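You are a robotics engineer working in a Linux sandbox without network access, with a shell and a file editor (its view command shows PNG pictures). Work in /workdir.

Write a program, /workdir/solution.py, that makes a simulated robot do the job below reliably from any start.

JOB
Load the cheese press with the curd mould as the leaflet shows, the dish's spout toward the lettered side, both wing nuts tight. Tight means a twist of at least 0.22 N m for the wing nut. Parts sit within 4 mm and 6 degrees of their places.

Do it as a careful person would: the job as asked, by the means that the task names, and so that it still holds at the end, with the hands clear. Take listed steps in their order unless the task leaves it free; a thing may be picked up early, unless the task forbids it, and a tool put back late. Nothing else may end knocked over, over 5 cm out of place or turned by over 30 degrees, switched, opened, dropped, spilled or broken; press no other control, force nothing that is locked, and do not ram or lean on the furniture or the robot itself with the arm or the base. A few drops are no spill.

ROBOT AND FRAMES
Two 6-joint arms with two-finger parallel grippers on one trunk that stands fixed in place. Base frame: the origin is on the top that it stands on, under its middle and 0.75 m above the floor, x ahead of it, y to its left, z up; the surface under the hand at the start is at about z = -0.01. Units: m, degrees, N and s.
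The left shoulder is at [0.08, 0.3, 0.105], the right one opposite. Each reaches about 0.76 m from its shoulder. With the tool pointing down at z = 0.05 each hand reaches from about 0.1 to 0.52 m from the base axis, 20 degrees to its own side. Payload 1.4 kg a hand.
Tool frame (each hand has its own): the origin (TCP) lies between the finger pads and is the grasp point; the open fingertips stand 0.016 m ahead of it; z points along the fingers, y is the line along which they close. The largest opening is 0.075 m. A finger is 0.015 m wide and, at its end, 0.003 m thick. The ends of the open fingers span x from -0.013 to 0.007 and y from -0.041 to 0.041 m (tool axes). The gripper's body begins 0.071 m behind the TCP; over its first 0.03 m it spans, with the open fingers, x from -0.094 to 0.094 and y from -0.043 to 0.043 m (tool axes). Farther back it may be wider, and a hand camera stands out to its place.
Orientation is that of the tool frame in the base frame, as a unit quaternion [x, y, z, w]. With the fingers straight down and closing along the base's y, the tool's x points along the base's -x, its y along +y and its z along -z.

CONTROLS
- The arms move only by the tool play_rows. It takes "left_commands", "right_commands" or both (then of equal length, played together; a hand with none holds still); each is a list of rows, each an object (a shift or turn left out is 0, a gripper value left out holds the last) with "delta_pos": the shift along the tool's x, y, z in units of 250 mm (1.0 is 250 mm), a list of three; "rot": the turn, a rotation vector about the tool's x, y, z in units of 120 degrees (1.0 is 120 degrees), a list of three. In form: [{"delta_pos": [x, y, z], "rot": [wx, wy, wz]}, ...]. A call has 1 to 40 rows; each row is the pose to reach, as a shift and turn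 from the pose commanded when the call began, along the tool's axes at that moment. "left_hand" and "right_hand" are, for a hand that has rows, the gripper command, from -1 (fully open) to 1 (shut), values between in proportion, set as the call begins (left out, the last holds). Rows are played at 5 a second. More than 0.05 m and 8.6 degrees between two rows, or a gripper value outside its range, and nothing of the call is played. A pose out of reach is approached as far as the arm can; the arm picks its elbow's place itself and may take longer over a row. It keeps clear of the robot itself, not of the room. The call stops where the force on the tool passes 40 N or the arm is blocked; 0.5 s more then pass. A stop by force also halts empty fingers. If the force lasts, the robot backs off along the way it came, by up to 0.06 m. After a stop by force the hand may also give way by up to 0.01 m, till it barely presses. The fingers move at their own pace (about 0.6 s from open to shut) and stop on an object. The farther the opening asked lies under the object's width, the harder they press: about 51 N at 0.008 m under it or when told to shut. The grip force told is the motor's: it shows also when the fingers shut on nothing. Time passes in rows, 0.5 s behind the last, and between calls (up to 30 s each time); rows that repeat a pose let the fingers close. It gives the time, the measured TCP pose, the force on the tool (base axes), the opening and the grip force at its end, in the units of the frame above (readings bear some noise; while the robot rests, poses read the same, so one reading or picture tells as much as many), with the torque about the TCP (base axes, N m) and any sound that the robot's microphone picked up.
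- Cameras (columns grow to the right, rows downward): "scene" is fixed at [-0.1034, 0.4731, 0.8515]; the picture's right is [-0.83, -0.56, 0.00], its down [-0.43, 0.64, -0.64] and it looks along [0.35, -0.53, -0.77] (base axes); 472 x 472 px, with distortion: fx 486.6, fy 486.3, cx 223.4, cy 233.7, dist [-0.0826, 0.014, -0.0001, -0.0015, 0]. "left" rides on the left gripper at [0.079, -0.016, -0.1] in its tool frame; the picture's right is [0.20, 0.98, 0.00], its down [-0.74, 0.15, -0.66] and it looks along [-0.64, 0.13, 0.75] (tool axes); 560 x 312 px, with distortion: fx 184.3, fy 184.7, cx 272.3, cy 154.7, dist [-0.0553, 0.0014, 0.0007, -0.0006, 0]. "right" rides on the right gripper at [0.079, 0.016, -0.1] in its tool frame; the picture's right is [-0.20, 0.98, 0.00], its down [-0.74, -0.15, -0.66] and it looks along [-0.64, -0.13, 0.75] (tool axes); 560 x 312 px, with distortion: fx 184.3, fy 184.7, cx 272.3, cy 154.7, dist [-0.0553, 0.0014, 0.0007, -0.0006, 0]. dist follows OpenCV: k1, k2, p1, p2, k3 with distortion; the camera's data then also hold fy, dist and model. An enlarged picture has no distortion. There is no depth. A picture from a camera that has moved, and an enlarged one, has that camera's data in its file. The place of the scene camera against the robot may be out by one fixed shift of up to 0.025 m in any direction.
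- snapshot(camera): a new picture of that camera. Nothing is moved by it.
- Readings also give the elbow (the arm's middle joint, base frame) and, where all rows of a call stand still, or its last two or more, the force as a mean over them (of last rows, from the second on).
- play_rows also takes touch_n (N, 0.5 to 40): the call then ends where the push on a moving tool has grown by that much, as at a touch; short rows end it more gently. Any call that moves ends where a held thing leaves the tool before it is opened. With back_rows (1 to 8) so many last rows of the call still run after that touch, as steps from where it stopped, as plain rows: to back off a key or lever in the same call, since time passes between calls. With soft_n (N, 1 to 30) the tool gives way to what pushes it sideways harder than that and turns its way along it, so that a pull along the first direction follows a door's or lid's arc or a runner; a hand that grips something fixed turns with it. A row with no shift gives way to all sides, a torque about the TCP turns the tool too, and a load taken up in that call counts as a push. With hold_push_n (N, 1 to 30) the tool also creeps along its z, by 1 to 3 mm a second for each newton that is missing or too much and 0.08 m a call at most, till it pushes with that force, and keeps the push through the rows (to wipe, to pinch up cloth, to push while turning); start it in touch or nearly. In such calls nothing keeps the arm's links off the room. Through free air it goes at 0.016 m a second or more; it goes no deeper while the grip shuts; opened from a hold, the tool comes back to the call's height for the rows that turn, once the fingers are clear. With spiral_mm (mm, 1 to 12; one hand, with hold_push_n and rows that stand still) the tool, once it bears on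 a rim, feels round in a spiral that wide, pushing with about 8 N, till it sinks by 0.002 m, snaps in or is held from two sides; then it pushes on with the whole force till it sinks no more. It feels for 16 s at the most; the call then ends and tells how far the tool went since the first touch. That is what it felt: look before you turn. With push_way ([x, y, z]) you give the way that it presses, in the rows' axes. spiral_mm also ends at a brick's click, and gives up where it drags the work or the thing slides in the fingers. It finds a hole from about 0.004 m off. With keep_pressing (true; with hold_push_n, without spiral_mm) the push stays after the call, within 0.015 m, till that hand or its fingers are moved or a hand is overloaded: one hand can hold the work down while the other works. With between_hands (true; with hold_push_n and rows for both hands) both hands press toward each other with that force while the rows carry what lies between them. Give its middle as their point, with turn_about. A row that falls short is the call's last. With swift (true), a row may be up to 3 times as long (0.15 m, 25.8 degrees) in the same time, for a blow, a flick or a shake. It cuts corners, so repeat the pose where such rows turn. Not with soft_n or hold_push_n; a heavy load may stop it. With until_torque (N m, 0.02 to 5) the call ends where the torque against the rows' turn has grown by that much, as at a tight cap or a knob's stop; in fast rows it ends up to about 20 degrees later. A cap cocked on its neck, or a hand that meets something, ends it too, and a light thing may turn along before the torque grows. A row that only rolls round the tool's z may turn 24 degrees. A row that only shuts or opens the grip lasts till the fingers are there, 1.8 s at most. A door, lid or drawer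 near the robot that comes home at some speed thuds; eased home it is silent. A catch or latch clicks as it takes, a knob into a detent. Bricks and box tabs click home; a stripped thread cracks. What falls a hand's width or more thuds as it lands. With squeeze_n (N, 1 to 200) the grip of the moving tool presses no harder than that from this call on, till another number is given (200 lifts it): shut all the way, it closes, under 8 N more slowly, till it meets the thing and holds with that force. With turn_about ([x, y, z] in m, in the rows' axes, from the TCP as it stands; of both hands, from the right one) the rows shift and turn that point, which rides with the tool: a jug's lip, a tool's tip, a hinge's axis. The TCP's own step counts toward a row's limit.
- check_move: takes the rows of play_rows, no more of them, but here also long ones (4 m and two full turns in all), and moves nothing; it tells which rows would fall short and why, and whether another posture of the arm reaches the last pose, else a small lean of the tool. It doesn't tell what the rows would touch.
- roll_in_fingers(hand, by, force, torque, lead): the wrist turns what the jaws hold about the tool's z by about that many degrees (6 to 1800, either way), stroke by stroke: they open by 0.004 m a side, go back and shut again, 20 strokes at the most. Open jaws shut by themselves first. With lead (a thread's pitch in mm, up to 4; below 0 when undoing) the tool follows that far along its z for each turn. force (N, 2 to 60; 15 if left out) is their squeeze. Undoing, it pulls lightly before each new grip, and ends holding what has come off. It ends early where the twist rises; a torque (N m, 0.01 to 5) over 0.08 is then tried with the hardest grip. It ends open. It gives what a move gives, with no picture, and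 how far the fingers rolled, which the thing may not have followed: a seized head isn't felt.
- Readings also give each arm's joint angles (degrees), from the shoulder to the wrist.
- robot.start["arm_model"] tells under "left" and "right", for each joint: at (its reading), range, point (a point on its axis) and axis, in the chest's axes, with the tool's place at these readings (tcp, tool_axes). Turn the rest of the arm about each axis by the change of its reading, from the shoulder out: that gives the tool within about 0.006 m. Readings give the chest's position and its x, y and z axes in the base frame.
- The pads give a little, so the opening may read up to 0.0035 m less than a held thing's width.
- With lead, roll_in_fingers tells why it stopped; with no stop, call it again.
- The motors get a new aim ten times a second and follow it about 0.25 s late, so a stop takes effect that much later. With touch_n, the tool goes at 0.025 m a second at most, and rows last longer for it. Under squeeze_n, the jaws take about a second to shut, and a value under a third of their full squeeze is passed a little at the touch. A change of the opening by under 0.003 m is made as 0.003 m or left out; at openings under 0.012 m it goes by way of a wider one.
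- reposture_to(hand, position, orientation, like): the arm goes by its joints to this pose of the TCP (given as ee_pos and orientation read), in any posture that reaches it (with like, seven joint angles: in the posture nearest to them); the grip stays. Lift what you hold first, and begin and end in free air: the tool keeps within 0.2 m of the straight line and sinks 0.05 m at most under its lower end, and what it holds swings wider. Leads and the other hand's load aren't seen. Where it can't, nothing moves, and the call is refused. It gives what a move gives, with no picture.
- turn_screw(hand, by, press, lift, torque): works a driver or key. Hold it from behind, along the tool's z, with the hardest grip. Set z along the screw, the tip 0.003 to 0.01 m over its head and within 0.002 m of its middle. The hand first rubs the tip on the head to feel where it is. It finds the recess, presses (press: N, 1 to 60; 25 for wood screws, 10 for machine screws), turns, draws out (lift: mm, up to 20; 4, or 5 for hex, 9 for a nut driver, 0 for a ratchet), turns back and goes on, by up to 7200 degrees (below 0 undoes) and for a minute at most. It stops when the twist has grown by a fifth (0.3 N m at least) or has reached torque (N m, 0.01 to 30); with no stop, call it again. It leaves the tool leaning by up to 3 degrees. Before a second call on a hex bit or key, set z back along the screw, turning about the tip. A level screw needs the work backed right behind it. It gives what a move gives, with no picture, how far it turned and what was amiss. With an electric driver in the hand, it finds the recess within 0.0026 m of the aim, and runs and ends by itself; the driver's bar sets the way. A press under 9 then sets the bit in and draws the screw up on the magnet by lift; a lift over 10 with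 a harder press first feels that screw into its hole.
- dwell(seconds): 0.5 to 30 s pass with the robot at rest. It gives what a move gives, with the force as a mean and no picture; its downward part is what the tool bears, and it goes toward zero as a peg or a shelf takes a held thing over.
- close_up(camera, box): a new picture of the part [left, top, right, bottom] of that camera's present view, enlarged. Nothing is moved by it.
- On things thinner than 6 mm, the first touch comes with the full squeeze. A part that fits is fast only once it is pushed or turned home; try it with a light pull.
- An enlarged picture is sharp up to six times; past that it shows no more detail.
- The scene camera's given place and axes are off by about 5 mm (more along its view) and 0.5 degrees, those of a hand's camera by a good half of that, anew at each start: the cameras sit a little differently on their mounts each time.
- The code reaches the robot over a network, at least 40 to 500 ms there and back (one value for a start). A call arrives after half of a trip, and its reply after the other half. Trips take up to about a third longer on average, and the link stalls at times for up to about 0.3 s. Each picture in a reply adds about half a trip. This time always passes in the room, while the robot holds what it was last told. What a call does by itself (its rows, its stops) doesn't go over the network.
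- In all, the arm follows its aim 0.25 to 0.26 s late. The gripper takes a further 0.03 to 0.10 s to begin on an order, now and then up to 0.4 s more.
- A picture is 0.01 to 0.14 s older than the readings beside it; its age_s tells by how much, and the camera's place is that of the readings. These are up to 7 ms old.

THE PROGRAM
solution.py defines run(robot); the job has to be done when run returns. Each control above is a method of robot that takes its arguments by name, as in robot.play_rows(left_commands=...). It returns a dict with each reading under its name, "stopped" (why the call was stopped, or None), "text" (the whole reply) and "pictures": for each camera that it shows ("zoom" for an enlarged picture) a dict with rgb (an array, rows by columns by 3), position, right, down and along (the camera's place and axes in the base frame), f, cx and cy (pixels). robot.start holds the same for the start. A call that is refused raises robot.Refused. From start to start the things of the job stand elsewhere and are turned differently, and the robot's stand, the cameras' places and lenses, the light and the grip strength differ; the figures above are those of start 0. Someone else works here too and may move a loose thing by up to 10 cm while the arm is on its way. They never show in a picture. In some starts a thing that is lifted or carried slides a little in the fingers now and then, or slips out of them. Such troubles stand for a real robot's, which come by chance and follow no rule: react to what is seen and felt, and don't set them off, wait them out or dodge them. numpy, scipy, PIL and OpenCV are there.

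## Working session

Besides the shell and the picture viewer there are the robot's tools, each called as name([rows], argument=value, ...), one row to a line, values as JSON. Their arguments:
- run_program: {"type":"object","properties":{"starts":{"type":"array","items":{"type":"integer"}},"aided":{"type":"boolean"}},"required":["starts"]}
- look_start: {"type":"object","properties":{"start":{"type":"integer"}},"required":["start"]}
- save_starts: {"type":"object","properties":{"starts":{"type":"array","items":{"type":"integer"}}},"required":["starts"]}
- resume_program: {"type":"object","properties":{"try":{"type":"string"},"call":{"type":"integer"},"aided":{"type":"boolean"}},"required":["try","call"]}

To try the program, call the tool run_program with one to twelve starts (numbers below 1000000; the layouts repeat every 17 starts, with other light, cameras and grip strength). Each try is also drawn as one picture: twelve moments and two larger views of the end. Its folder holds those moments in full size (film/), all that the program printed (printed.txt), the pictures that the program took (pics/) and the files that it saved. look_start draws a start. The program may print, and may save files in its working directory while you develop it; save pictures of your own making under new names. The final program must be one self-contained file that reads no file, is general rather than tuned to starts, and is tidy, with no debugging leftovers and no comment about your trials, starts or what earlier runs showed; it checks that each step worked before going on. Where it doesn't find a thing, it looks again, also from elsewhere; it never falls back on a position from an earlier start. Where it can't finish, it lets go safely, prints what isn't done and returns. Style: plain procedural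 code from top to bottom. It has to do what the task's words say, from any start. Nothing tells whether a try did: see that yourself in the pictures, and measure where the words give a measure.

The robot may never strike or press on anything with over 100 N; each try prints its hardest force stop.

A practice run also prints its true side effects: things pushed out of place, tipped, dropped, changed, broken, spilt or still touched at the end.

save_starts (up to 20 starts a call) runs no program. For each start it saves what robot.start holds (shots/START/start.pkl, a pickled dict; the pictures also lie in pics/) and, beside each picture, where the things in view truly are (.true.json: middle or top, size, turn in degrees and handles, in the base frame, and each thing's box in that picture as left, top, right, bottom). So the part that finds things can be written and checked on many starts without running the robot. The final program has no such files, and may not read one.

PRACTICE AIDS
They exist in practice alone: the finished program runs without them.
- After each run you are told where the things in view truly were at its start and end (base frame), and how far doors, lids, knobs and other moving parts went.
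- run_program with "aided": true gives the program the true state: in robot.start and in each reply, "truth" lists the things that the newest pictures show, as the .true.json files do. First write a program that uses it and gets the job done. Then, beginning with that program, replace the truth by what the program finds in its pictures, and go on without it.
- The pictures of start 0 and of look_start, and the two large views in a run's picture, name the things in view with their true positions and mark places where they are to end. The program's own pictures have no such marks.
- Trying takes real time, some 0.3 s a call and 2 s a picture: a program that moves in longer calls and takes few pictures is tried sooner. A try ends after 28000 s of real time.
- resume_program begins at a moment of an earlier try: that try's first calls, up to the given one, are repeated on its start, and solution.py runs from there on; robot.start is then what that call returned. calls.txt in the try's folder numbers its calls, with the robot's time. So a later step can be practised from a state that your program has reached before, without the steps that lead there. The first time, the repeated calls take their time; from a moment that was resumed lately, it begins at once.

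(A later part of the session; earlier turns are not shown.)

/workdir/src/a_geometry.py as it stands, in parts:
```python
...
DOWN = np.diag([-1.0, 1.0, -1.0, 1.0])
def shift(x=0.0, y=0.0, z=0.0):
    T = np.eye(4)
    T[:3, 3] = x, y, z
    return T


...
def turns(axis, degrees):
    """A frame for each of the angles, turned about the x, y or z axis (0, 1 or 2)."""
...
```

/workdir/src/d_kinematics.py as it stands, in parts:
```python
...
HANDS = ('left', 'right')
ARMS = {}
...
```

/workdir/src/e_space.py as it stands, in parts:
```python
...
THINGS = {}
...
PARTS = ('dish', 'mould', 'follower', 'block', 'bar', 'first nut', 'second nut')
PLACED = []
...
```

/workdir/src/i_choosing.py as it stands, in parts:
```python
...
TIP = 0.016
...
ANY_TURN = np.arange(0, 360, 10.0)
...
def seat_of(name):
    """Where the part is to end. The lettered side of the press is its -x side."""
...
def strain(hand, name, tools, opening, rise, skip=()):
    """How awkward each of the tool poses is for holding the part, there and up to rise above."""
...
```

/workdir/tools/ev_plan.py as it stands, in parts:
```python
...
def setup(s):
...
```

```bash
cd /workdir && sed -n '/CHECKPOINT bar/,$p' runs/023_start10/log.txt | grep -v "best_fit\|fit_part" | cut -c1-170 | tail -50
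```

```text
[ 760.4]  jaws right 0.000 -> 0.0131 52N call 307
[ 763.0]  glide right True miss [ 1.1 -0.3 -0.6 -0.6 -0.9  0. ] F[ 0.  0. -2.]
[ 763.0]  check_hold True part [-128.2 -274.5   40.2] y99.9 t0.8
[ 763.0] take first nut True
[ 772.4]  travel right True q[ 39.  23.  64.  84.  69. 108.] miss [-0.9 -0.9 -5.5 -1.1  0.5  0.2]
[ 772.4]  check_hold True part [ -1.   93.8 195. ] y105.6 t0.8
[ 772.4]  sight_press True [-0.5  1.3 -0.1 -0.6 -1.  -1.4]
[ 775.1]   glide right True miss [ 1.3 -1.1 -3.9 -0.6  0.2 -0.1] F[4. 2. 3.]
[ 785.0]  settle right off 1.3 [ 1.2 -0.  -0.6 -0.1 -0.2 -0.1]
[ 785.0]  check_hold True part [ -5.5 107.2 179.3] y118.7 t3.0
[ 785.0]  sight_press True [-0.4  1.2 -0.1 -0.6 -1.  -1.5]
[ 790.7]   glide right True miss [-7.5  0.3  1.9  1.2 -2.5  6.4] F[3. 2. 2.]
[ 805.7]  settle right off 7.5 [-5.4 -1.5  1.1  0.4 -2.5  6.1]
[ 805.7]  check_hold True part [ -6.6  92.7 174.8] y110.4 t2.8
[ 805.7]  sight_press True [-0.3  1.3 -0.3 -0.5 -0.9 -1.5]
[ 822.0]  settle right off 6.1 [-4.2 -1.5  0.8  0.5 -2.1  5.3]
[ 822.0]  check_hold True part [ -5.6  92.8 173.7] y109.9 t2.1
[ 822.0]  sight_press True [-0.1  1.3 -0.3 -0.5 -0.9 -1.5]
[ 838.3]  settle right off 4.8 [-3.3 -0.8  1.6  0.8 -2.2  4.7]
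[ 838.3]  check_hold True part [ -4.5  93.8 174.7] y109.6 t2.3
[ 838.3]  sight_press True [-0.2  1.3 -0.4 -0.4 -0.9 -1.5]
[ 854.5]  settle right off 5.9 [-4.2 -1.5  1.7  0.5 -2.   4.6]
[ 859.5]  ease right miss [-4.6 -1.3  1.   0.3 -1.7  4.6] F[ 1.  0. -0.]
[ 880.7]  ease right miss [-19.5 -72.8 -36.1   1.3  22.2 -55.2] F[-8. -4. -2.]
[ 882.3]  jaws right 0.036 -> 0.0357 0N call 343
[ 883.9]  glide right True miss [-1.5  1.6  0.1  0.6  0.4  0.3] F[-3. -3. -3.]
[ 883.9] start_thread True
[ 883.9]  best_stroke right b10
[ 883.9]  best_stroke right b10
[ 886.0]  jaws right 0.060 -> 0.0600 0N call 345
[ 898.8]  travel right True q[48. 18. 69. 86. 98. 49.] miss [ 0.  -4.7  0.9 -0.4  0.1  0.1]
[ 898.8]   sight_press True [ 0.5  0.7 -0.8  0.2 -0.4 -0.7]
[ 898.8]   observe first nut False [  0.   95.  131.8] y-0.8 t0.0
[ 898.8]   observe first nut False [  0.   95.  131.8] y-0.8 t0.0
[ 898.8]  on_rod False [  0.   95.  131.8] y-0.8 t0.0 [(-70.0, 52, 0.091)]
[ 901.6]  jaws right 0.060 -> 0.0600 0N call 350
[ 903.6]  glide right True miss [ 1.5 -1.8  0.3  5.9 -5.7 -0.5] F[-1.  1. -3.]
[ 903.6] Traceback (most recent call last):
  File "solution.py", line 1873, in run
    fit_nut(robot,name)
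    ~~~~~~~^^^^^^^^^^^^
  File "solution.py", line 1765, in fit_nut
    return screw_down(robot, name, 360 * (ROD_TOP - BITE - SEAT['bar'][1] - height_of('bar')) / PITCH - 50)
  File "solution.py", line 1805, in w
    try: r=f(*a,**k)
           ~^^^^^^^^
  File "solution.py", line 1756, in screw_down
    raise Trouble(f'the {name} is not on its rod')
<run_path>.Trouble: the first nut is not on its rod
```

```bash
cd /workdir && sed -n '/CHECKPOINT bar/,$p' runs/023_start11/log.txt | grep -v "best_fit" | cut -c1-170 | tail -42; cat tools/show.py
```

```text
[ 783.0]  check_hold True part [  0.6  96.  172.4] y95.8 t1.1
[ 783.0]  sight_press True [-0.3  0.7  0.   3.9 -0.7 -3.2]
[ 798.8]  settle right off 3.8 [ 1.4  1.8 -5.2 -0.2  0.3 -0.1]
[ 798.8]   fit_part #121 first nut share 0.64 step [ 0.   0.  -0.6  0.1  0.2  0.5]
[ 798.8]  check_hold True part [  1.4  96.7 167.1] y95.5 t0.5
[ 798.8]  sight_press True [-0.2  0.7  0.   3.9 -0.7 -3.2]
[ 814.8]  settle right off 4.3 [ 1.1  2.7 -5.4 -0.4  0.2 -0.2]
[ 814.8]   fit_part #123 first nut share 0.63 step [ 0.1  0.4 -0.1  0.7 -0.2 -0.2]
[ 814.8]  check_hold True part [  1.2  97.9 167.4] y94.6 t0.3
[ 814.8]  sight_press True [-0.2  0.7  0.   3.9 -0.7 -3.3]
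[ 830.6]  settle right off 1.3 [ 0.   0.9  1.1  0.3 -0.3  0.3]
[ 835.5]  ease right miss [-0.8 -0.6  2.7  0.2 -0.3  0.2] F[2. 4. 5.]
[ 843.7]  ease right miss [-0.7  1.5 -4.2 -0.3  0.1  0.3] F[ 0.  1. -1.]
[ 845.2]  jaws right 0.036 -> 0.0359 0N call 329
[ 847.3]  glide right True miss [ 3.6  9.7  5.5  7.1 -3.8  0.1] F[ 0. -1. -2.]
[ 847.3] start_thread True
[ 847.3]  best_stroke left b15
[ 847.3]  best_stroke left b15
[ 848.9]  jaws left 0.060 -> 0.0602 0N call 331
[ 864.6]   travel right True q[-130.   12.   67.   82.   90.   -0.] miss [ 0.7  2.4 -2.8 -0.3 -0.2 -0.2]
[ 877.3]  travel left True q[39.  2. 79. 78. 89. -3.] miss [-0.3  0.3  0.  -0.2  0.  -0.4]
[ 877.3]   sight_press True [ 0.6 -1.2  0.8  6.1  0.7  2.4]
[ 877.3]    fit_part #125 first nut share 0.10 step [-0.2  0.3 -0.3 -0.2  0.  79.2]
[ 877.3]   observe first nut False [ -0.   95.  170.8] y45.3 t0.0
[ 877.3]    fit_part #125 first nut share 0.11 step [-0.   0.7 -2.1 -0.1 -0.  80.3]
[ 877.3]   observe first nut False [ -0.   95.  170.8] y45.3 t0.0
[ 877.3]  on_rod False [ -0.   95.  170.8] y45.3 t0.0 [(48.0, 32, 0.147)]
[ 880.0]  jaws left 0.060 -> 0.0602 0N call 338
[ 882.3]  glide left True miss [ 1.7 -1.5  0.2 -1.6 -2.2 -0.5] F[-0. -0. -2.]
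[ 882.3] Traceback (most recent call last):
  File "solution.py", line 1873, in run
    fit_nut(robot,name)
    ~~~~~~~^^^^^^^^^^^^
  File "solution.py", line 1765, in fit_nut
    return screw_down(robot, name, 360 * (ROD_TOP - BITE - SEAT['bar'][1] - height_of('bar')) / PITCH - 50)
  File "solution.py", line 1805, in w
    try: r=f(*a,**k)
           ~^^^^^^^^
  File "solution.py", line 1756, in screw_down
    raise Trouble(f'the {name} is not on its rod')
<run_path>.Trouble: the first nut is not on its rod

"""show.py run n n n ... [-c cols] [-s scale] [-raw]: the kept views with their fits (prior not drawn)"""
import sys;sys.path.insert(0,'/workdir/tools')
from dbg import *
import os
if os.path.exists("/tmp/a.png"): os.remove("/tmp/a.png")
a=sys.argv[1:];opt=lambda k,d:(float(a.pop(a.index(k)+1)),a.remove(k))[0] if k in a else d
cols=int(opt('-c',2));sc=opt('-s',1);raw=opt('-raw',0);gain=opt('-g',1)
g=load_src();V=views('/workdir/runs/'+a[0],set(map(int,a[1:])));ims=[];L=[]
for n in map(int,a[1:]):
    d=V[n];v=d['view'];fits=d.get('fits') or []
    im=draw(g,v,[] if raw else [(f[0] if isinstance(f[0],dict) else g['kind_of'](f[0]),v['T']@g['inv'](f[5])@f[3]) for f in fits[-3:]],gain=gain)
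    ims.append(cv2.resize(im,None,fx=sc,fy=sc,interpolation=cv2.INTER_AREA if sc<1 else cv2.INTER_CUBIC));L.append('%d %s'%(n,' '.join('%s %.2f'%(f[0] if isinstance(f[0],str) else '',f[4]) for f in fits)))
sheet(ims,'/tmp/a.png',cols,L);print(ims[0].shape)
```

```bash
cd /workdir && ls runs/023_start10 && sed -n '310,345p' runs/023_start10/calls.txt | cut -c1-220; sed -n '/CHECKPOINT bar/,$p' runs/023_start11/log.txt | grep -v "best_fit\|fit_part" | cut -c1-170 | head -40
```

```text
calls.txt
film
film.png
log.txt
pics
printed.txt
solution.py
state_bar.pkl
state_block.pkl
state_dish.pkl
state_follower.pkl
state_mould.pkl
views.pkl
310 772.6 s close_up
311 773.4 s close_up
312 775.1 s play_rows
313 780.1 s play_rows
314 785.0 s play_rows
315 785.3 s close_up
316 786.0 s close_up
317 786.8 s close_up
318 787.5 s close_up
319 790.7 s play_rows
320 795.8 s play_rows
321 800.8 s play_rows
322 805.7 s play_rows
323 806.0 s close_up
324 806.8 s close_up
325 812.1 s play_rows
326 817.0 s play_rows
327 822.0 s play_rows
328 822.3 s close_up
329 823.1 s close_up
330 828.3 s play_rows
331 833.2 s play_rows
332 838.3 s play_rows
333 838.6 s close_up
334 839.4 s close_up
335 844.6 s play_rows
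336 849.5 s play_rows
337 854.5 s play_rows
338 859.5 s play_rows
339 868.5 s play_rows
340 875.5 s play_rows
341 880.7 s play_rows
342 882.3 s play_rows
343 883.9 s play_rows
344 886.0 s play_rows
345 894.9 s play_rows
[ 721.1] CHECKPOINT bar call 286
[ 721.1] best_grip first nut 2.5 right b25
[ 721.1] best_grip second nut 2.3 right b15
[ 721.1] best_grip first nut 3.8 right b25
[ 721.1] best_grip second nut 1.2 right b15
[ 721.1] best_grip first nut 2.5 right b25
[ 721.1] best_grip first nut 2.5 right b25
[ 721.1] best_grip first nut 2.5 right b25
[ 721.1] best_grip first nut 2.5 right b25
[ 724.5]  jaws right 0.036 -> 0.0365 0N call 288
[ 729.7]  travel right True q[ 10. -21. 123.  65.  67. -65.] miss [-0.2  0.2  1.4 -0.3  0.3 -0.2]
[ 729.7]  observe first nut True [ -38.  -255.6   -0.1] y80.0 t0.0
[ 732.6]   glide right True miss [-0.6 -1.3 -0.6  0.   0.4 -0. ] F[0. 1. 2.]
[ 732.6]  settle right off 1.5 [-0.6 -1.3 -0.6  0.   0.4 -0. ]
[ 732.6]  observe first nut True [ -38.2 -254.9    0. ] y80.2 t0.0
[ 734.5]   glide right True miss [ 0.3  0.1 -1.1 -0.   0.5  0.2] F[ 2. -2.  3.]
[ 734.5]  settle right off 0.7 [ 0.3  0.1 -1.1 -0.   0.5  0.2]
[ 736.6]  glide right True miss [ 0.8  1.1 -0.4 -0.   0.1 -0.2] F[ 0. -1.  1.]
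[ 741.5]  settle right off 0.9 [-0.8 -0.  -0.2  0.   0.1 -0.2]
[ 743.0]  jaws right 0.000 -> 0.0143 58N call 296
[ 745.5]  glide right True miss [-2.  -0.1 -1.1 -0.1  0.2  0.1] F[-0.  1. -3.]
[ 745.5]  check_hold True part [ -39.6 -251.8   39.9] y93.7 t1.5
[ 745.5] take first nut True
[ 753.4]  travel right True q[ 59.  42.  26.  83.  81. -17.] miss [-5.6 -0.1  0.8 -0.1 -0.1  0.7]
[ 753.4]  check_hold True part [ -5.5  96.  200.2] y96.6 t0.7
[ 753.4]  sight_press True [-0.2  0.7 -0.   4.1 -0.6 -3.1]
[ 756.1]   glide right True miss [  3.1   1.6 -10.4  -1.1   0.8  -0.1] F[3. 7. 4.]
[ 766.0]  settle right off 1.6 [-0.7 -0.5  2.4  0.2 -0.3  0.1]
[ 766.0]  check_hold True part [ -0.9  94.5 184.3] y98.4 t1.7
[ 766.0]  sight_press True [-0.2  0.7  0.1  4.  -0.7 -3.1]
[ 768.3]   glide right True miss [-0.7  0.9 -1.3  0.1 -0.1  0.4] F[2. 2. 2.]
[ 783.0]  settle right off 0.3 [ 0.3 -0.1 -0.1  0.2 -0.1  0. ]
[ 783.0]  check_hold True part [  0.6  96.  172.4] y95.8 t1.1
[ 783.0]  sight_press True [-0.3  0.7  0.   3.9 -0.7 -3.2]
[ 798.8]  settle right off 3.8 [ 1.4  1.8 -5.2 -0.2  0.3 -0.1]
[ 798.8]  check_hold True part [  1.4  96.7 167.1] y95.5 t0.5
[ 798.8]  sight_press True [-0.2  0.7  0.   3.9 -0.7 -3.2]
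[ 814.8]  settle right off 4.3 [ 1.1  2.7 -5.4 -0.4  0.2 -0.2]
[ 814.8]  check_hold True part [  1.2  97.9 167.4] y94.6 t0.3
[ 814.8]  sight_press True [-0.2  0.7  0.   3.9 -0.7 -3.3]
```

```bash
cd /workdir && sed -n '/start_thread True/,$p' runs/023_start4/log.txt | grep -v "best_fit\|observe" | cut -c1-150 | awk 'NR<60 || (NR>100 && NR<125)'
```

```text
[ 532.0] start_thread True
[ 532.0]  best_stroke right b25
[ 532.0]  best_stroke right b25
[ 534.0]  jaws right 0.060 -> 0.0601 0N call 245
[ 543.9]  travel right True q[29. -5. 87. 74. 89. -1.] miss [ 0.9 -1.2 -0.6  0.  -0.1  0. ]
[ 543.9]   sight_press True [ 0.6 -0.7 -0.  -0.9  1.1 -0.1]
[ 543.9]    fit_part #103 first nut share 0.62 step [ 0.2  0.6  1.1 -0.  -0.2  3.3]
[ 543.9]  on_rod True [  0.   95.2 168.5] y52.8 t0.2 [(59.0, 0, 0.165)]
[ 550.4]  glide right True miss [ 0.8  0.9  0.1 -0.1 -0.4  0.4] F[3. 1. 2.]
[ 550.4]    fit_part #105 first nut share 0.61 step [-2.   2.6  0.1  0.4  0.3 -0.5]
[ 550.4]  on_rod True [ -0.   95.  168.4] y51.9 t0.0 [(59.0, 0, 0.165)]
[ 556.0]  settle right off 1.7 [-0.6 -1.6 -0.3 -0.3 -0.2  0.2]
[ 561.3] ## stroke 1 F[-0. -4.  1.] M[-0.06  0.16  0.09] o13.9
[ 564.6]    fit_part #106 first nut share 0.58 step [ 2.8 -3.1  0.9 -0.6 -0.8 -0.9]
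[ 564.6]  on_rod True [  0.  95. 168.] y-52.5 t0.1 [(-44.0, 0, 0.165)]
[ 570.1]  settle right off 1.8 [-1.1  1.3  0.4  0.5  0.3  0.1]
[ 573.9] ## stroke 105 F[-3. -2. -0.] M[-0.09  0.11  0.13] o13.9
[ 578.8]    fit_part #107 first nut share 0.61 step [-1.6  2.   0.1  0.6  0.1 49. ]
[ 578.8]  on_rod True [  0.   95.  167.8] y-47.6 t0.3 [(-40.0, 0, 0.165)]
[ 582.6]    fit_part #108 first nut share 0.59 step [ 1.7  0.1  0.9 -0.1 -0.6 -1.3]
[ 582.6]  on_rod True [  0.   95.  167.8] y-48.8 t0.1 [(-40.0, 0, 0.165)]
[ 582.6]  settle right off 0.9 [-0.8 -0.4 -0.2  0.1  0.2  0.9]
[ 586.9] ## stroke 102 F[-1. -2. -0.] M[0.02 0.24 0.07] o13.9
[ 592.0]    fit_part #109 first nut share 0.60 step [-1.1 -0.1 -0.5  0.4  0.3 48.8]
[ 592.0]  on_rod True [  0.   95.  167.7] y-49.9 t0.2 [(-41.0, 0, 0.165)]
[ 595.8]    fit_part #110 first nut share 0.59 step [ 1.1  1.4  1.4  0.2 -0.6 -1. ]
[ 595.8]  on_rod True [  0.   95.  167.7] y-50.8 t0.1 [(-41.0, 0, 0.165)]
[ 595.8]  settle right off 2.0 [-1.7 -0.1 -1.2 -0.2  0.6  0.8]
[ 600.1] ## stroke 104 F[-2. -3. -0.] M[0.   0.05 0.13] o13.9
[ 605.3]    fit_part #111 first nut share 0.61 step [-1.3 -1.1 -1.   0.2  0.6 49.3]
[ 605.3]  on_rod True [ -0.   95.  167.6] y-48.8 t0.2 [(-39.0, 0, 0.165)]
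[ 609.0]    fit_part #112 first nut share 0.61 step [ 1.9  2.4  1.7  0.6 -0.7 -0.8]
[ 609.0]  on_rod True [  0.   95.1 167.5] y-49.3 t0.1 [(-39.0, 0, 0.165)]
[ 609.0]  settle right off 2.3 [-1.5 -1.1 -2.1 -0.5  0.5  1.3]
[ 613.5] ## stroke 102 F[-2. -2. -0.] M[-0.12  0.23  0.11] o14.2
[ 618.6]    fit_part #113 first nut share 0.59 step [-1.6 -1.2 -1.3 -0.   0.7 52.1]
[ 618.6]  on_rod True [ -0.   95.  167.4] y-45.8 t0.2 [(-34.0, 0, 0.165)]
[ 622.4]    fit_part #114 first nut share 0.60 step [ 2.   2.4  2.4  0.6 -0.9 -0.6]
[ 622.4]  on_rod True [  0.   95.1 167.5] y-46.0 t0.1 [(-34.0, 0, 0.165)]
[ 627.9]  settle right off 1.0 [-0.5 -0.2 -1.3 -0.1  0.5 -0.1]
[ 632.0] ## stroke 99 F[-2. -2.  0.] M[-0.13  0.    0.09] o13.9
[ 637.1]    fit_part #115 first nut share 0.60 step [-2.7 -2.2 -1.6  0.1  1.1 47.4]
[ 637.1]  on_rod True [ -0.   95.  167.3] y-49.1 t0.3 [(-38.0, 0, 0.165)]
[ 640.9]    fit_part #116 first nut share 0.60 step [ 3.1  2.9  2.6  0.6 -1.  -1.2]
[ 640.9]  on_rod True [  0.   95.1 167.3] y-49.7 t0.1 [(-38.0, 0, 0.165)]
[ 646.4]  settle right off 0.9 [-0.9  0.1 -0.3  0.1  0.1  0.1]
[ 650.2] ## stroke 103 F[-2. -3. -0.] M[-0.07  0.25  0.09] o13.9
[ 655.3]    fit_part #117 first nut share 0.58 step [-3.  -1.8 -1.6 -0.   1.1 50.1]
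[ 655.3]  on_rod True [ -0.   95.1 167.2] y-47.0 t0.3 [(-35.0, 0, 0.165)]
[ 659.1]    fit_part #118 first nut share 0.59 step [ 2.8  3.4  2.6  0.7 -1.1 -1.1]
[ 659.1]  on_rod True [  0.   95.1 167.2] y-47.5 t0.1 [(-35.0, 0, 0.165)]
[ 664.6]  settle right off 0.5 [ 0.3 -0.3 -0.3 -0.   0.1 -0. ]
[ 668.7] ## stroke 100 F[-1. -4. -2.] M[ 0.04 -0.01  0.05] o13.9
[ 673.8]    fit_part #119 first nut share 0.61 step [-3.  -2.5 -2.  -0.1  1.3 47.3]
[ 673.8]  on_rod True [ -0.   95.1 167.1] y-49.7 t0.4 [(-37.0, 0, 0.165)]
[ 677.6]    fit_part #120 first nut share 0.60 step [ 3.7  3.4  3.3  0.8 -1.3 -1.4]
[ 677.6]  on_rod True [  0.   95.1 167.1] y-50.5 t0.1 [(-37.0, 0, 0.165)]
[ 683.1]  settle right off 1.5 [-1.3 -0.5 -0.7  0.1  0.4 -0.1]
[ 686.9] ## stroke 103 F[-2. -3.  0.] M[0.   0.21 0.09] o13.9
[ 813.8] ## stroke 102 F[-2. -3.  0.] M[0.08 0.03 0.09] o13.9
[ 818.9]    fit_part #135 first nut share 0.61 step [-4.9 -2.9 -3.2 -0.3  1.6 49.1]
[ 818.9]  on_rod True [  0.   95.1 165.7] y-48.1 t0.5 [(-34.0, 0, 0.165)]
[ 822.9]    fit_part #136 first nut share 0.58 step [ 4.3  4.6  3.9  1.  -1.6 -2. ]
[ 822.9]  on_rod True [  0.   95.2 165.7] y-49.2 t0.2 [(-34.0, 0, 0.165)]
[ 828.4]  settle right off 0.7 [ 0.2  0.5  0.8 -0.  -0.   0.1]
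[ 832.7] ## stroke 102 F[-0. -4.  0.] M[0.1  0.08 0.1 ] o13.9
[ 837.7]    fit_part #137 first nut share 0.60 step [-4.5 -3.6 -3.  -0.5  1.5 48.7]
[ 837.7]  on_rod True [ -0.   95.1 165.5] y-49.4 t0.5 [(-35.0, 0, 0.165)]
[ 841.4]    fit_part #138 first nut share 0.59 step [ 5.1  4.9  4.5  1.1 -1.9 -2. ]
[ 841.4]  on_rod True [  0.   95.2 165.4] y-50.4 t0.2 [(-35.0, 0, 0.165)]
[ 846.9]  settle right off 0.9 [-0.4 -0.4 -1.1  0.   0.5  0. ]
[ 850.6] ## stroke 103 F[-1. -3. -1.] M[0.1  0.03 0.06] o13.9
[ 855.8]    fit_part #139 first nut share 0.61 step [-5.  -3.3 -2.5 -0.3  1.6 48.7]
[ 855.8]  on_rod True [ -0.   95.1 165.3] y-48.9 t0.5 [(-35.0, 0, 0.165)]
[ 859.5]    fit_part #140 first nut share 0.60 step [ 4.9  4.6  4.1  0.9 -1.7 -1.2]
[ 859.5]  on_rod True [  0.   95.2 165.2] y-49.2 t0.2 [(-35.0, 0, 0.165)]
[ 865.0]  settle right off 0.9 [-0.  -0.6 -1.  -0.   0.4 -0.1]
[ 868.7] ## stroke 102 F[-1. -3.  0.] M[0.02 0.04 0.07] o13.9
[ 873.9]    fit_part #141 first nut share 0.59 step [-4.4 -3.  -2.5 -0.2  1.5 49. ]
[ 873.9]  on_rod True [ -0.   95.1 165.1] y-47.7 t0.4 [(-34.0, 0, 0.165)]
[ 877.6]    fit_part #142 first nut share 0.59 step [ 4.1  4.4  3.3  0.9 -1.5 -2. ]
[ 877.6]  on_rod True [  0.   95.2 165. ] y-48.9 t0.2 [(-34.0, 0, 0.165)]
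[ 883.1]  settle right off 1.1 [-0.5 -0.5 -1.3 -0.1  0.2  0. ]
```

```bash
cd /workdir && for s in 0 9 14; do echo == $s; sed -n '/start_thread True/,$p' runs/023_start$s/log.txt | grep  "best_stroke\|on_rod\|## str" | cut -c1-110 | head -16; done; grep -h best_stroke runs/023_start*/log.txt | awk '{print $(NF)}' | sort | uniq -c
```

```text
== 0
[ 561.0]  best_stroke left b20
[ 561.0]  best_stroke left b20
[ 591.0]  on_rod True [  0.2  95.  166.8] y45.3 t0.1 [(46.0, 0, 0.158)]
[ 598.0]  on_rod True [  0.   95.  166.8] y45.9 t0.2 [(46.0, 0, 0.158)]
[ 608.8] ## stroke -1 F[-3.  1. -1.] M[0.21 0.07 0.08] o13.9
[ 611.5]  on_rod True [  0.   95.  166.4] y-79.8 t0.1 [(-79.0, 0, 0.158)]
[ 614.3]  on_rod True [  0.   95.  166.4] y-78.8 t0.1 [(-79.0, 0, 0.158)]
[ 617.5] ## stroke 124 F[-3.  0.  0.] M[ 0.   -0.04  0.06] o14.2
[ 622.4]  on_rod True [  0.   95.  166.3] y-88.4 t0.1 [(-89.0, 0, 0.158)]
[ 632.9] ## stroke 134 F[-4.  1.  0.] M[ 0.07 -0.17  0.08] o42.3
[ 637.0]  on_rod True [  0.   95.  165.9] y166.5 t0.1 [(168.0, 0, 0.157)]
[ 642.1] ## stroke 239 F[-4.  0.  0.] M[ 0.07 -0.05  0.06] o14.5
[ 647.0]  on_rod True [ -0.   95.  165.6] y91.3 t0.1 [(91.0, 0, 0.157)]
[ 653.5] ## stroke 314 F[-4.  1.  0.] M[ 0.09 -0.23  0.08] o42.3
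[ 657.6]  on_rod True [ -0.   95.  165.2] y-13.4 t0.1 [(-12.0, 0, 0.157)]
[ 662.9] ## stroke 419 F[-4.  1. -0.] M[ 0.01 -0.03  0.06] o14.5
== 9
[ 535.6]  best_stroke left b20
[ 535.6]  best_stroke left b20
[ 539.6]  on_rod True [  0.   95.1 169.2] y154.9 t0.1 [(161.0, 0, 0.164)]
[ 544.4]  on_rod True [  0.   95.  169.2] y154.8 t0.1 [(161.0, 0, 0.164)]
[ 549.3] ## stroke 0 F[-3. -1. -1.] M[0.02 0.11 0.09] o13.9
[ 554.1]  on_rod True [ -0.   95.  168.9] y82.6 t0.1 [(88.0, 0, 0.164)]
[ 559.8] ## stroke 72 F[-4. -2. -1.] M[0.14 0.01 0.1 ] o13.9
[ 564.1]  on_rod True [  0.   95.  168.5] y-54.5 t0.2 [(-48.0, 0, 0.164)]
[ 567.2]  on_rod True [ -0.   95.  168.5] y-53.8 t0.1 [(-48.0, 0, 0.164)]
[ 571.0] ## stroke 209 F[-3. -0. -0.] M[0.04 0.08 0.07] o13.9
[ 576.0]  on_rod True [ -0.   95.  168.3] y-96.7 t0.1 [(-92.0, 0, 0.164)]
[ 581.7] ## stroke 252 F[-3. -1.  0.] M[0.12 0.16 0.08] o13.9
[ 586.0]  on_rod True [  0.   95.  167.9] y123.8 t0.2 [(129.0, 0, 0.163)]
[ 589.0]  on_rod True [  0.   95.  167.9] y124.5 t0.2 [(129.0, 0, 0.163)]
[ 592.9] ## stroke 390 F[-4.  0.  0.] M[0.   0.16 0.11] o13.9
[ 598.2]  on_rod True [  0.   95.  167.8] y82.7 t0.1 [(86.0, 0, 0.163)]
== 14
[ 619.9]  best_stroke left b30
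[ 619.9]  best_stroke left b30
[ 623.4]  on_rod True [  0.1  95.  169.1] y147.0 t0.1 [(-35.0, 0, 0.163)]
[ 628.1]  on_rod True [  0.   95.  169.1] y146.8 t0.0 [(-35.0, 0, 0.163)]
[ 632.5] ## stroke 0 F[-4.  1. -2.] M[0.03 0.08 0.1 ] o14.7
[ 637.6]  on_rod True [  0.   95.  168.9] y93.8 t0.0 [(-89.0, 0, 0.163)]
[ 644.2] ## stroke 53 F[-4. -0. -0.] M[ 0.06 -0.08  0.03] o41.8
[ 648.3]  on_rod True [  0.   95.  168.6] y-12.3 t0.0 [(166.0, 0, 0.162)]
[ 653.5] ## stroke 159 F[-5. -1. -2.] M[0.05 0.08 0.08] o14.7
[ 658.8]  on_rod True [ -0.   95.  168.3] y-88.9 t0.1 [(87.0, 0, 0.162)]
[ 664.9] ## stroke 236 F[-4. -1. -1.] M[0.02 0.   0.07] o41.6
[ 668.9]  on_rod True [  0.   95.  167.9] y164.6 t0.0 [(-17.0, 0, 0.162)]
[ 674.1] ## stroke 342 F[-4. -0. -0.] M[0.08 0.04 0.07] o14.7
[ 679.0]  on_rod True [ -0.   95.  167.7] y90.7 t0.1 [(-93.0, 0, 0.161)]
[ 685.2] ## stroke 416 F[-4.  0. -0.] M[ 0.07 -0.06  0.04] o41.4
[ 689.3]  on_rod True [  0.   95.  167.3] y-16.2 t0.0 [(162.0, 0, 0.161)]
      4 b10
      8 b15
     14 b20
     24 b25
      2 b30
```

```bash
cd /workdir && sed -n '/CHECKPOINT bar/,$p' runs/023_start10/log.txt | grep "best_grip\|fit_part\|jaws" | cut -c1-130 | head -30
```

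```text
[ 726.9] best_grip first nut 3.7 right b25
[ 726.9] best_grip second nut 1.8 right b15
[ 726.9] best_grip first nut 2.6 right b25
[ 726.9] best_grip second nut 2.9 right b25
[ 726.9] best_grip first nut 3.7 right b25
[ 726.9] best_grip first nut 3.7 right b25
[ 726.9] best_grip first nut 3.7 right b25
[ 726.9] best_grip first nut 3.7 right b25
[ 730.3]  jaws right 0.036 -> 0.0365 0N call 298
[ 742.3]   fit_part #115 first nut share 0.66 step [-4.9 -8.6 -2.2 -1.1  1.   0.4]
[ 746.0]   fit_part #116 first nut share 0.55 step [-1.7 -0.4  1.   0.1  0.5 -0.5]
[ 760.4]  jaws right 0.000 -> 0.0131 52N call 307
[ 763.0]   fit_part #117 first nut share 0.62 step [ -2.5   7.4   0.8   0.5   1.5 -13.1]
[ 772.4]   fit_part #118 first nut share 0.51 step [ 0.   0.1  0.6 -0.3 -0.1  0.4]
[ 785.0]   fit_part #120 first nut share 0.16 step [ 1.3 -1.9  0.9  2.2 -0.8 34. ]
[ 785.0]   fit_part #121 first nut share 0.19 step [-4.8  7.8  2.   9.9  5.3  8.7]
[ 785.0]   fit_part #122 first nut share 0.48 step [-6.1 12.6 -2.1  3.1 -0.2 13.9]
[ 805.7]   fit_part #124 first nut share 0.55 step [ 0.5  0.1  0.8 -0.4 -0.3 -0.7]
[ 822.0]   fit_part #126 first nut share 0.58 step [ 0.1 -0.  -0.1 -0.1  0.  -0.4]
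[ 838.3]   fit_part #128 first nut share 0.58 step [ 0.   0.  -0.1 -0.   0.  -0.1]
[ 882.3]  jaws right 0.036 -> 0.0357 0N call 343
[ 886.0]  jaws right 0.060 -> 0.0600 0N call 345
[ 898.8]    fit_part #130 first nut share 0.00 step [0. 0. 0. 0. 0. 0.]
[ 898.8]    fit_part #130 first nut share 0.00 step [0. 0. 0. 0. 0. 0.]
[ 901.6]  jaws right 0.060 -> 0.0600 0N call 350
```

```bash
cd /workdir && sed -n '/CHECKPOINT bar/,$p' runs/023_start16/log.txt | grep -v "best_fit\|fit_part\|sight_press" | cut -c1-130 | sed -n '8,75p'
```

```text
[ 758.7] best_grip first nut 5.3 left b20
[ 758.7] best_grip first nut 5.3 left b20
[ 761.1]  jaws left 0.060 -> 0.0599 0N call 323
[ 777.1]   travel right True q[-130.   12.   67.   82.   90.    0.] miss [ 2.8  3.5 -0.   0.4 -0.6 -0. ]
[ 797.3]  travel left True q[ 82.  15.  94.  72. 106. -77.] miss [ 2.9 -2.3 -0.8 -0.2 -0.4 -0.3]
[ 797.3]  observe first nut True [-96. -37.  -0.] y105.1 t0.1
[ 799.7]   glide left True miss [ 1.1 -2.2 -0.2  0.1 -0.5 -0.6] F[-0. -0.  2.]
[ 799.7]  settle left off 2.5 [ 1.1 -2.2 -0.2  0.1 -0.5 -0.6]
[ 799.7]  observe first nut True [-96.3 -37.4   0. ] y105.3 t0.1
[ 801.3]   glide left True miss [ 2.9 -0.8 -0.4 -0.2 -0.6  0.1] F[-1. -1.  2.]
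[ 810.9]  settle left off 1.6 [ 0.6  1.3 -0.9  0.3  0.   0.2]
[ 812.5]  glide left True miss [-0.9 -2.3  1.6 -0.4 -0.1 -0. ] F[ 0. -0.  2.]
[ 822.1]  settle left off 1.0 [ 0.  -0.9  0.4 -0.   0.1 -0.1]
[ 823.4]  jaws left 0.000 -> 0.0422 56N call 338
[ 825.8]  glide left True miss [ 0.2  2.8 -2.5  1.3  0.2  0.1] F[-0. -0. -3.]
[ 825.8]  check_hold True part [-95.4 -35.3  38. ] y105.8 t1.0
[ 825.8] take first nut True
[ 846.6]  travel left True q[ 20. -18. 103.  76.  73. 141.] miss [-18.9  -6.6  -0.2   3.8  -8.2 -23.5]
[ 846.6]  check_hold True part [-18.1  89.3 200. ] y1.5 t9.0
[ 851.6]   glide left True miss [-19.6  -6.5   1.3   3.8  -8.4 -24. ] F[ 2. -1.  2.]
[ 865.9]  settle left off 16.4 [-16.7  -4.4  -0.5   3.9  -7.8 -23.4]
[ 865.9]  check_hold True part [-16.   91.6 181.4] y1.6 t8.4
[ 870.2]   glide left True miss [-20.6  -6.7   0.3   3.7  -8.  -24.3] F[2. 0. 2.]
[ 884.5]  settle left off 18.6 [-18.9  -4.3  -2.    4.1  -7.7 -23.9]
[ 884.5]  check_hold True part [-18.3  91.7 171. ] y1.1 t8.5
[ 888.8]   glide left True miss [-20.3  -5.   -2.5   4.   -7.7 -24. ] F[-3.  2. -3.]
[ 903.1]  settle left off 17.2 [-17.6  -4.5   0.2   4.   -8.  -23.8]
[ 903.1]  check_hold True part [-16.8  91.4 173.1] y1.2 t8.9
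[ 907.4]   glide left True miss [-19.7  -6.5  -1.    4.1  -7.8 -24.3] F[-1.  1. -0.]
[ 921.6]  settle left off 18.5 [-18.8  -4.4  -2.6   4.2  -7.6 -23.9]
[ 921.6]  check_hold True part [-18.1  91.6 170.4] y1.1 t8.6
[ 926.0]   glide left True miss [-18.3  -6.    0.8   4.   -8.1 -24.2] F[-1.  2. -4.]
[ 940.3]  settle left off 18.2 [-18.6  -4.   -2.5   4.1  -7.6 -23.9]
[ 945.1]  ease left miss [-18.4  -4.7  -1.9   4.1  -7.5 -24. ] F[ 1. -0.  1.]
[ 953.6]  ease left miss [ 1.2 -1.2  0.2 -0.3  0.2 -0.2] F[ 1. -0. -2.]
[ 959.3]  glide left True miss [-19.6  -5.7  -1.8   3.7  -7.9 -24.3] F[2. 1. 1.]
[ 959.3]  check_hold True part [-19.   90.2 188.2] y0.7 t8.5
[ 963.7]   glide left True miss [-19.   -5.3  -0.2   3.9  -8.1 -24. ] F[1. 1. 2.]
[ 978.0]  settle left off 17.6 [-17.9  -4.   -3.4   4.1  -7.4 -23.6]
[ 978.0]  check_hold True part [-17.3  92.  178.5] y1.4 t8.5
[ 982.2]   glide left True miss [-18.1  -5.   -1.9   4.   -7.5 -23.8] F[ 3. -0.  3.]
[ 996.5]  settle left off 19.1 [-19.2  -4.7  -2.9   4.   -7.3 -23.9]
[ 996.5]  check_hold True part [-18.7  91.3 170. ] y1.0 t8.3
[1000.8]   glide left True miss [-19.3  -5.5  -2.7   4.3  -7.7 -24.3] F[-2.  1. -4.]
[1015.3]  settle left off 18.6 [-18.9  -4.9  -0.9   4.1  -7.5 -23.9]
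[1015.3]  check_hold True part [-18.2  91.1 172.2] y1.0 t8.5
[1019.5]   glide left True miss [-18.8  -4.9  -1.4   4.   -7.6 -23.9] F[1. 0. 1.]
[1033.8]  settle left off 18.3 [-18.6  -4.3  -2.3   4.1  -7.5 -23.9]
[1033.8]  check_hold True part [-18.   91.7 170.6] y1.0 t8.5
[1038.0]   glide left True miss [-19.   -4.1  -2.5   4.2  -7.5 -23.9] F[-2.  1. -2.]
[1052.4]  settle left off 18.5 [-18.8  -4.8  -1.9   4.1  -7.6 -24. ]
[1057.1]  ease left miss [-18.6  -3.8  -1.2   4.2  -7.4 -23.7] F[ 0. -1.  0.]
[1065.1]  stir [-16.2  -2.9  -1.4   4.1  -7.4 -23.5] F[ 0. -1. -1.]
[1073.6]  ease left miss [ 1.7 -1.1  0.6 -0.3  0.2 -0.3] F[2. 0. 0.]
[1079.2]  glide left True miss [-18.2  -5.1  -0.7   3.7  -7.5 -24.1] F[ 3. -0.  2.]
[1079.2]  check_hold True part [-17.6  90.7 189.5] y0.7 t8.5
[1083.5]   glide left True miss [-19.5  -4.4  -1.2   4.1  -8.  -23.9] F[3. 1. 1.]
[1097.8]  settle left off 18.5 [-18.8  -4.5  -1.    3.9  -7.7 -23.7]
[1097.8]  check_hold True part [-18.2  91.5 180.9] y1.4 t8.5
[1102.0]   glide left True miss [-18.7  -4.6  -0.6   4.   -7.9 -23.9] F[1. 0. 1.]
[1116.5]  settle left off 18.5 [-18.8  -4.5  -1.8   4.   -7.5 -23.8]
[1116.5]  check_hold True part [-18.2  91.5 171.1] y1.2 t8.3
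[1120.7]   glide left True miss [-18.2  -4.8  -1.8   3.9  -7.7 -23.7] F[ 0.  1. -0.]
[1135.0]  settle left off 18.7 [-18.9  -4.8  -1.3   3.9  -7.7 -23.7]
[1135.0]  check_hold True part [-18.2  91.1 171.7] y1.2 t8.6
[1139.2]   glide left True miss [-19.   -4.9  -4.4   4.1  -7.  -23.9] F[-2.  2. -1.]
[1153.5]  settle left off 18.3 [-18.3  -5.5  -2.    4.1  -7.5 -23.9]
[1153.5]  check_hold True part [-17.6  90.5 171. ] y1.0 t8.5
```

```bash
cd /workdir && python3 tools/show.py 023_start10 118 120 122 124 -c 2 -s 0.7; cat tools/dbg.py tools/ev_plan.py | head -80
```

```text
(218, 392, 3)
import json,pickle,glob,sys
def load_src(*names):
    g={}
    for p in sorted(glob.glob('/workdir/src/*.py')):
        if not names or p.split('/')[-1][0] in names: exec(compile(open(p).read(),p,'exec'),g)
    return g
import numpy as np,cv2
np.set_printoptions(precision=4,suppress=True,linewidth=160)
def picture(p):
    c=json.load(open(p.replace('.png','.json')));c['rgb']=cv2.imread(p)[...,::-1].copy();return c
def draw(g,view,items,s=1,gain=1.0,others=()):
    im=np.clip(view['rgb'][...,::-1]*255*gain,0,255).astype(np.uint8)
    im=cv2.resize(im,None,fx=s,fy=s,interpolation=cv2.INTER_CUBIC)
    cols=[(0,0,255),(0,255,0),(255,255,0),(255,0,255),(0,255,255),(255,128,0),(0,128,255),(255,255,255)]
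    for k,(b,T) in enumerate(items):
        b=g['SHAPES'][b] if isinstance(b,str) else b
        for p in (g['traced'](view,b,T,others)[1]+.5)*s-.5:
            x,y=int(round(p[0])),int(round(p[1]));im[y:y+(2 if s>1 else 1),x:x+2]=cols[k%8]
    return im
def sheet(ims,path,cols=3,labels=None):
    h=max(i.shape[0] for i in ims);w=max(i.shape[1] for i in ims);M=np.zeros((h*((len(ims)+cols-1)//cols),w*cols,3),np.uint8)
    for k,i in enumerate(ims):
        y,x=k//cols*h,k%cols*w;M[y:y+i.shape[0],x:x+i.shape[1]]=i
        if labels: cv2.putText(M,str(labels[k]),(x+3,y+14),0,.45,(0,255,255),1)
    cv2.imwrite(path,M)
def truth(s):
    T={}
    for c in('scene','left','right'):
        for t in json.load(open(f'/workdir/shots/{s%17}/pics/000_{c}.true.json'))['things']: T[(t['name'],tuple(t['centre']))]=t
    return list(T.values())

def plot(series,title='',size=(320,260)):
    W,H=size;im=np.full((H,W,3),255,np.uint8)
    X=np.concatenate([s[0] for s in series]);Y=np.concatenate([s[1] for s in series])
    lo=np.array([X.min(),Y.min()]);hi=np.array([X.max(),Y.max()])+1e-9
    f=lambda x,y:(int(36+(x-lo[0])/(hi[0]-lo[0])*(W-44)),int(H-18-(y-lo[1])/(hi[1]-lo[1])*(H-34)))
    for a in(0,1):
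        st=10**np.floor(np.log10((hi[a]-lo[a])/2));st*=2 if (hi[a]-lo[a])/st>10 else 1
        for v in np.arange(np.ceil(lo[a]/st),hi[a]/st)*st:
            p,q=(f(v,lo[1]),f(v,hi[1])) if a==0 else (f(lo[0],v),f(hi[0],v))
            cv2.line(im,p,q,(150,150,150) if abs(v)<1e-9 else (225,225,225));cv2.putText(im,'%g'%round(v,5),(p[0]-8,H-4) if a==0 else (1,p[1]+3),0,.32,(0,0,0))
    cols=[(0,0,220),(0,150,0),(220,0,0),(200,0,200),(0,150,200),(0,0,0)]
    for k,s in enumerate(series):
        P=[f(x,y) for x,y in zip(s[0],s[1])]
        for p in P: cv2.circle(im,p,2,cols[k%6],-1)
        if len(s)>2: cv2.polylines(im,[np.array(P)],False,cols[k%6])
    cv2.putText(im,title,(40,11),0,.4,(0,0,0));return im

def views(path,only=None):
    V=pickle.load(open(path if path.endswith('pkl') else path+'/views.pkl','rb'))
    for k,d in enumerate(V):
        if only is not None and k not in only: continue
        v=d['view'];im=d.pop('rgb')
        if im.ndim<3: im=cv2.imdecode(im,1)
        v['rgb']=im.astype(np.float32)/255
        v['lab']=cv2.GaussianBlur(cv2.cvtColor(v['rgb'],cv2.COLOR_RGB2LAB),(0,0),0.9)
    return V
def restore(g,d):
    g['THINGS'].clear();g['THINGS'].update(d['things']);g['ERRORS'].update(d['errors']);g['ARMS'].update(d['arms'])
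KIND={'whey dish':'dish','curd mould':'mould','follower plate':'follower','pressure block':'block','press bar':'bar','wing nut':'nut','cheese press leaflet':'leaflet'}
EXTRA={12:[dict(name='wing nut',centre=[.055,.079,.006],yaw=-120)],16:[dict(name='wing nut',centre=[.261,-.151,.009],yaw=7)]}
def true_poses(g,s):
    out=[]
    for t in truth(s)+EXTRA.get(s%17,[]):
        k=KIND[t['name']];T=g['shift'](*t['centre'][:2])@g['turn'](z=t['yaw']-(90 if k in('dish','bar') else 0))
        if k=='dish': T=T@g['shift'](-.015)
        out.append((k,T))
    return out
def mm(g): return (np.asarray(g)*[1e3,1e3,1e3,1,1,1][:len(g)]).round(1)
def survey_run(s): return '/workdir/runs/%s_start%d'%('010' if s<9 else '011',s)
import sys;sys.path.insert(0,'/workdir/tools')
from dbg import *
import time
g=load_src();globals().update({k:v for k,v in g.items() if k not in('mm',)})
def setup(s):
    st=pickle.load(open(f'/workdir/shots/{s}/start.pkl','rb'))
    class R: start=st
    wake(R)
    V=pickle.load(open(survey_run(s)+'/views.pkl','rb'))
    THINGS['press']=[d for d in V if d['tag']=='letters'][0]['things']['press']
```

View /tmp/a.png

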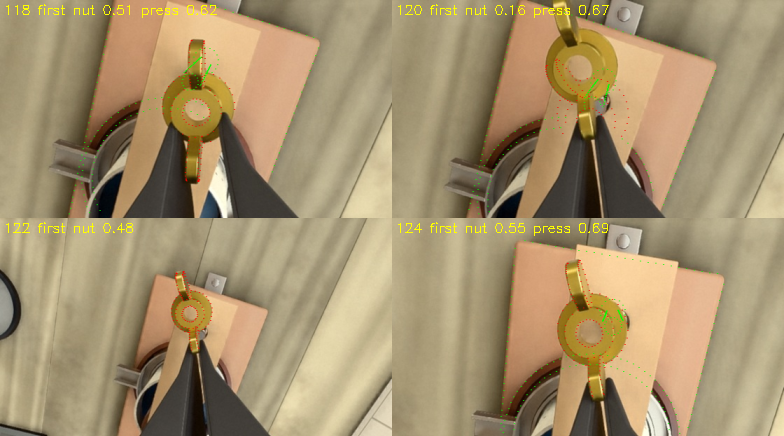

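```bash
cd /workdir && cat tools/ev_plan.py | sed -n '5,40p'; cat > tools/ev_swing.py <<'E'
import sys;sys.path.insert(0,'/workdir/tools')
from ev_plan import *
leans=np.arange(-35,36,5.)
print(' '*22,' '.join('%4d'%l for l in leans))
for s in range(17):
    setup(s)
    for n in PARTS[:5]: THINGS[n]=seat_of(n);PLACED.append(n)
    for n in PARTS[5:]:
        T=seat_of(n)
        for h in HANDS:
            G=shift(z=.0045)@DOWN@turns(1,leans)@shift(z=-TIP)
            S=strain(h,n,T@turns(2,ANY_TURN)[:,None]@G,.036,.004,['bar','press'])<8
            w=[max([0]+[k*10 for k in range(1,36) if np.all([np.roll(S[:,j],i) for i in range(k+1)],0).any()]) for j in range(len(leans))]
            if max(w): print('%2d %-6s %-5s r=%.3f'%(s,n[:6],h,np.linalg.norm(T[:2,3]-ARMS[h]['foot'])),' '.join('%4s'%(x or '') for x in w))
E
python3 tools/ev_swing.py 2>&1 | sort -k4 | awk 'NR%2==1'
```

```text
def setup(s):
    st=pickle.load(open(f'/workdir/shots/{s}/start.pkl','rb'))
    class R: start=st
    wake(R)
    V=pickle.load(open(survey_run(s)+'/views.pkl','rb'))
    THINGS['press']=[d for d in V if d['tag']=='letters'][0]['things']['press']
    n=0
    for k,T in true_poses(g,s):
        if k=='nut': k=PARTS[5+n];n+=1
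        if k!='leaflet': THINGS[k]=T
    d=[d for d in views(survey_run(s)) if d['tag']=='parked'][0]
    L=[d for d in V if d['tag']=='letters'][0]['view']['T']
    find_leaflet(dict(d['view'],T=L))
if __name__=='__main__':
  for s in range(17):
    setup(s);P=THINGS['press'];out=[];t0=time.time()
    for name in PARTS:
        kind=kind_of(name)
        c,hand,G,o=best_grip(name,seat_of(name),end_turns(name),True)
        txt='%s %s %.1f b%d%s'%(name[:3],hand[0],c,round(tilt_of(G@DOWN)),'W' if kind=='nut' and o>.05 else '')
        if c>5:
            c2,T=stopover(name);txt+=' [%.1f %s]'%(c2,None if T is None else T[:2,3].round(2))
        out.append(txt)
        THINGS[name]=seat_of(name)
    print(s,P[:2,3].round(2),'%.0fs'%(time.time()-t0),' | '.join(out))
                        -35  -30  -25  -20  -15  -10   -5    0    5   10   15   20   25   30   35
 5 second left  r=0.245  130  140  150  150  150  150  130             20   30   30   30   30   30
 2 first  left  r=0.255  140  140  140  140  150  140  130        10   20   30   30   30   30   30
 5 first  left  r=0.266  140  140  150  150  150  140  130        10   20   30   30   30   30   30
 1 first  left  r=0.284  150  150  150  150  150  150  110        10   20   20   30   30   30   30
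13 first  left  r=0.293  150  150  150  150  150  150  110        10   20   20   20   30   30   30
14 first  left  r=0.303  140  140  150  150  140  140   80        10   20   20   30   30   30   30
16 first  left  r=0.303  150  150  150  150  150  130   90        10   20   20   20   30   30   30
 8 second left  r=0.363  140  140  130  130  120   70                  10   20   20   20   20   20
 2 second left  r=0.390  130  130  130  110   90                            10   10   20   20   20
 6 first  left  r=0.401  140  130  120  100   80                                 10   20   20   20
12 second left  r=0.410  130  130  110  100   60                            10   10   10   20   20
13 second left  r=0.431  130  110  110   80                                      10   10   10   10
16 second left  r=0.440  120  110  100   70                                           10   10   10
10 second left  r=0.495   90   70                                                               10
 3 first  left  r=0.542   90   70   40                                                            
 6 second left  r=0.559   90   70   50                                                            
 3 second left  r=0.718   40   60   50   30                                                       
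 0 second right r=0.251  140  140  140  150  150  140  130        10   20   30   30   30   30   30
 3 first  right r=0.264  150  150  150  150  150  150  130        10   20   20   30   30   30   30
 4 second right r=0.270  150  150  150  150  150  150  130        10   20   20   30   30   30   30
10 second right r=0.298  140  140  140  150  140  140  100        10   20   20   30   30   30   30
14 second right r=0.346  150  140  140  130  130  100                  10   20   20   20   20   30
12 second right r=0.353  140  140  140  140  120   80                  10   10   20   20   20   20
 6 first  right r=0.364  140  140  130  130  110   70                  10   10   20   20   20   20
 7 first  right r=0.375  140  140  130  120  110   30                       10   20   20   20   20
 2 second right r=0.392  130  130  130  110   90                            10   10   20   20   20
 0 first  right r=0.417  130  120  120  100   40                                      10   20   20
11 first  right r=0.484  100   80   40                                                            
14 first  right r=0.501   80   60                                                                 
12 first  right r=0.513   70   50   10                                                            
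15 first  right r=0.537   80   70   40                                                            
 2 first  right r=0.542   80   70   40                                                            
 9 first  right r=0.565   90   80   40                                                            
 5 first  right r=0.738   30   10                                                                 
```

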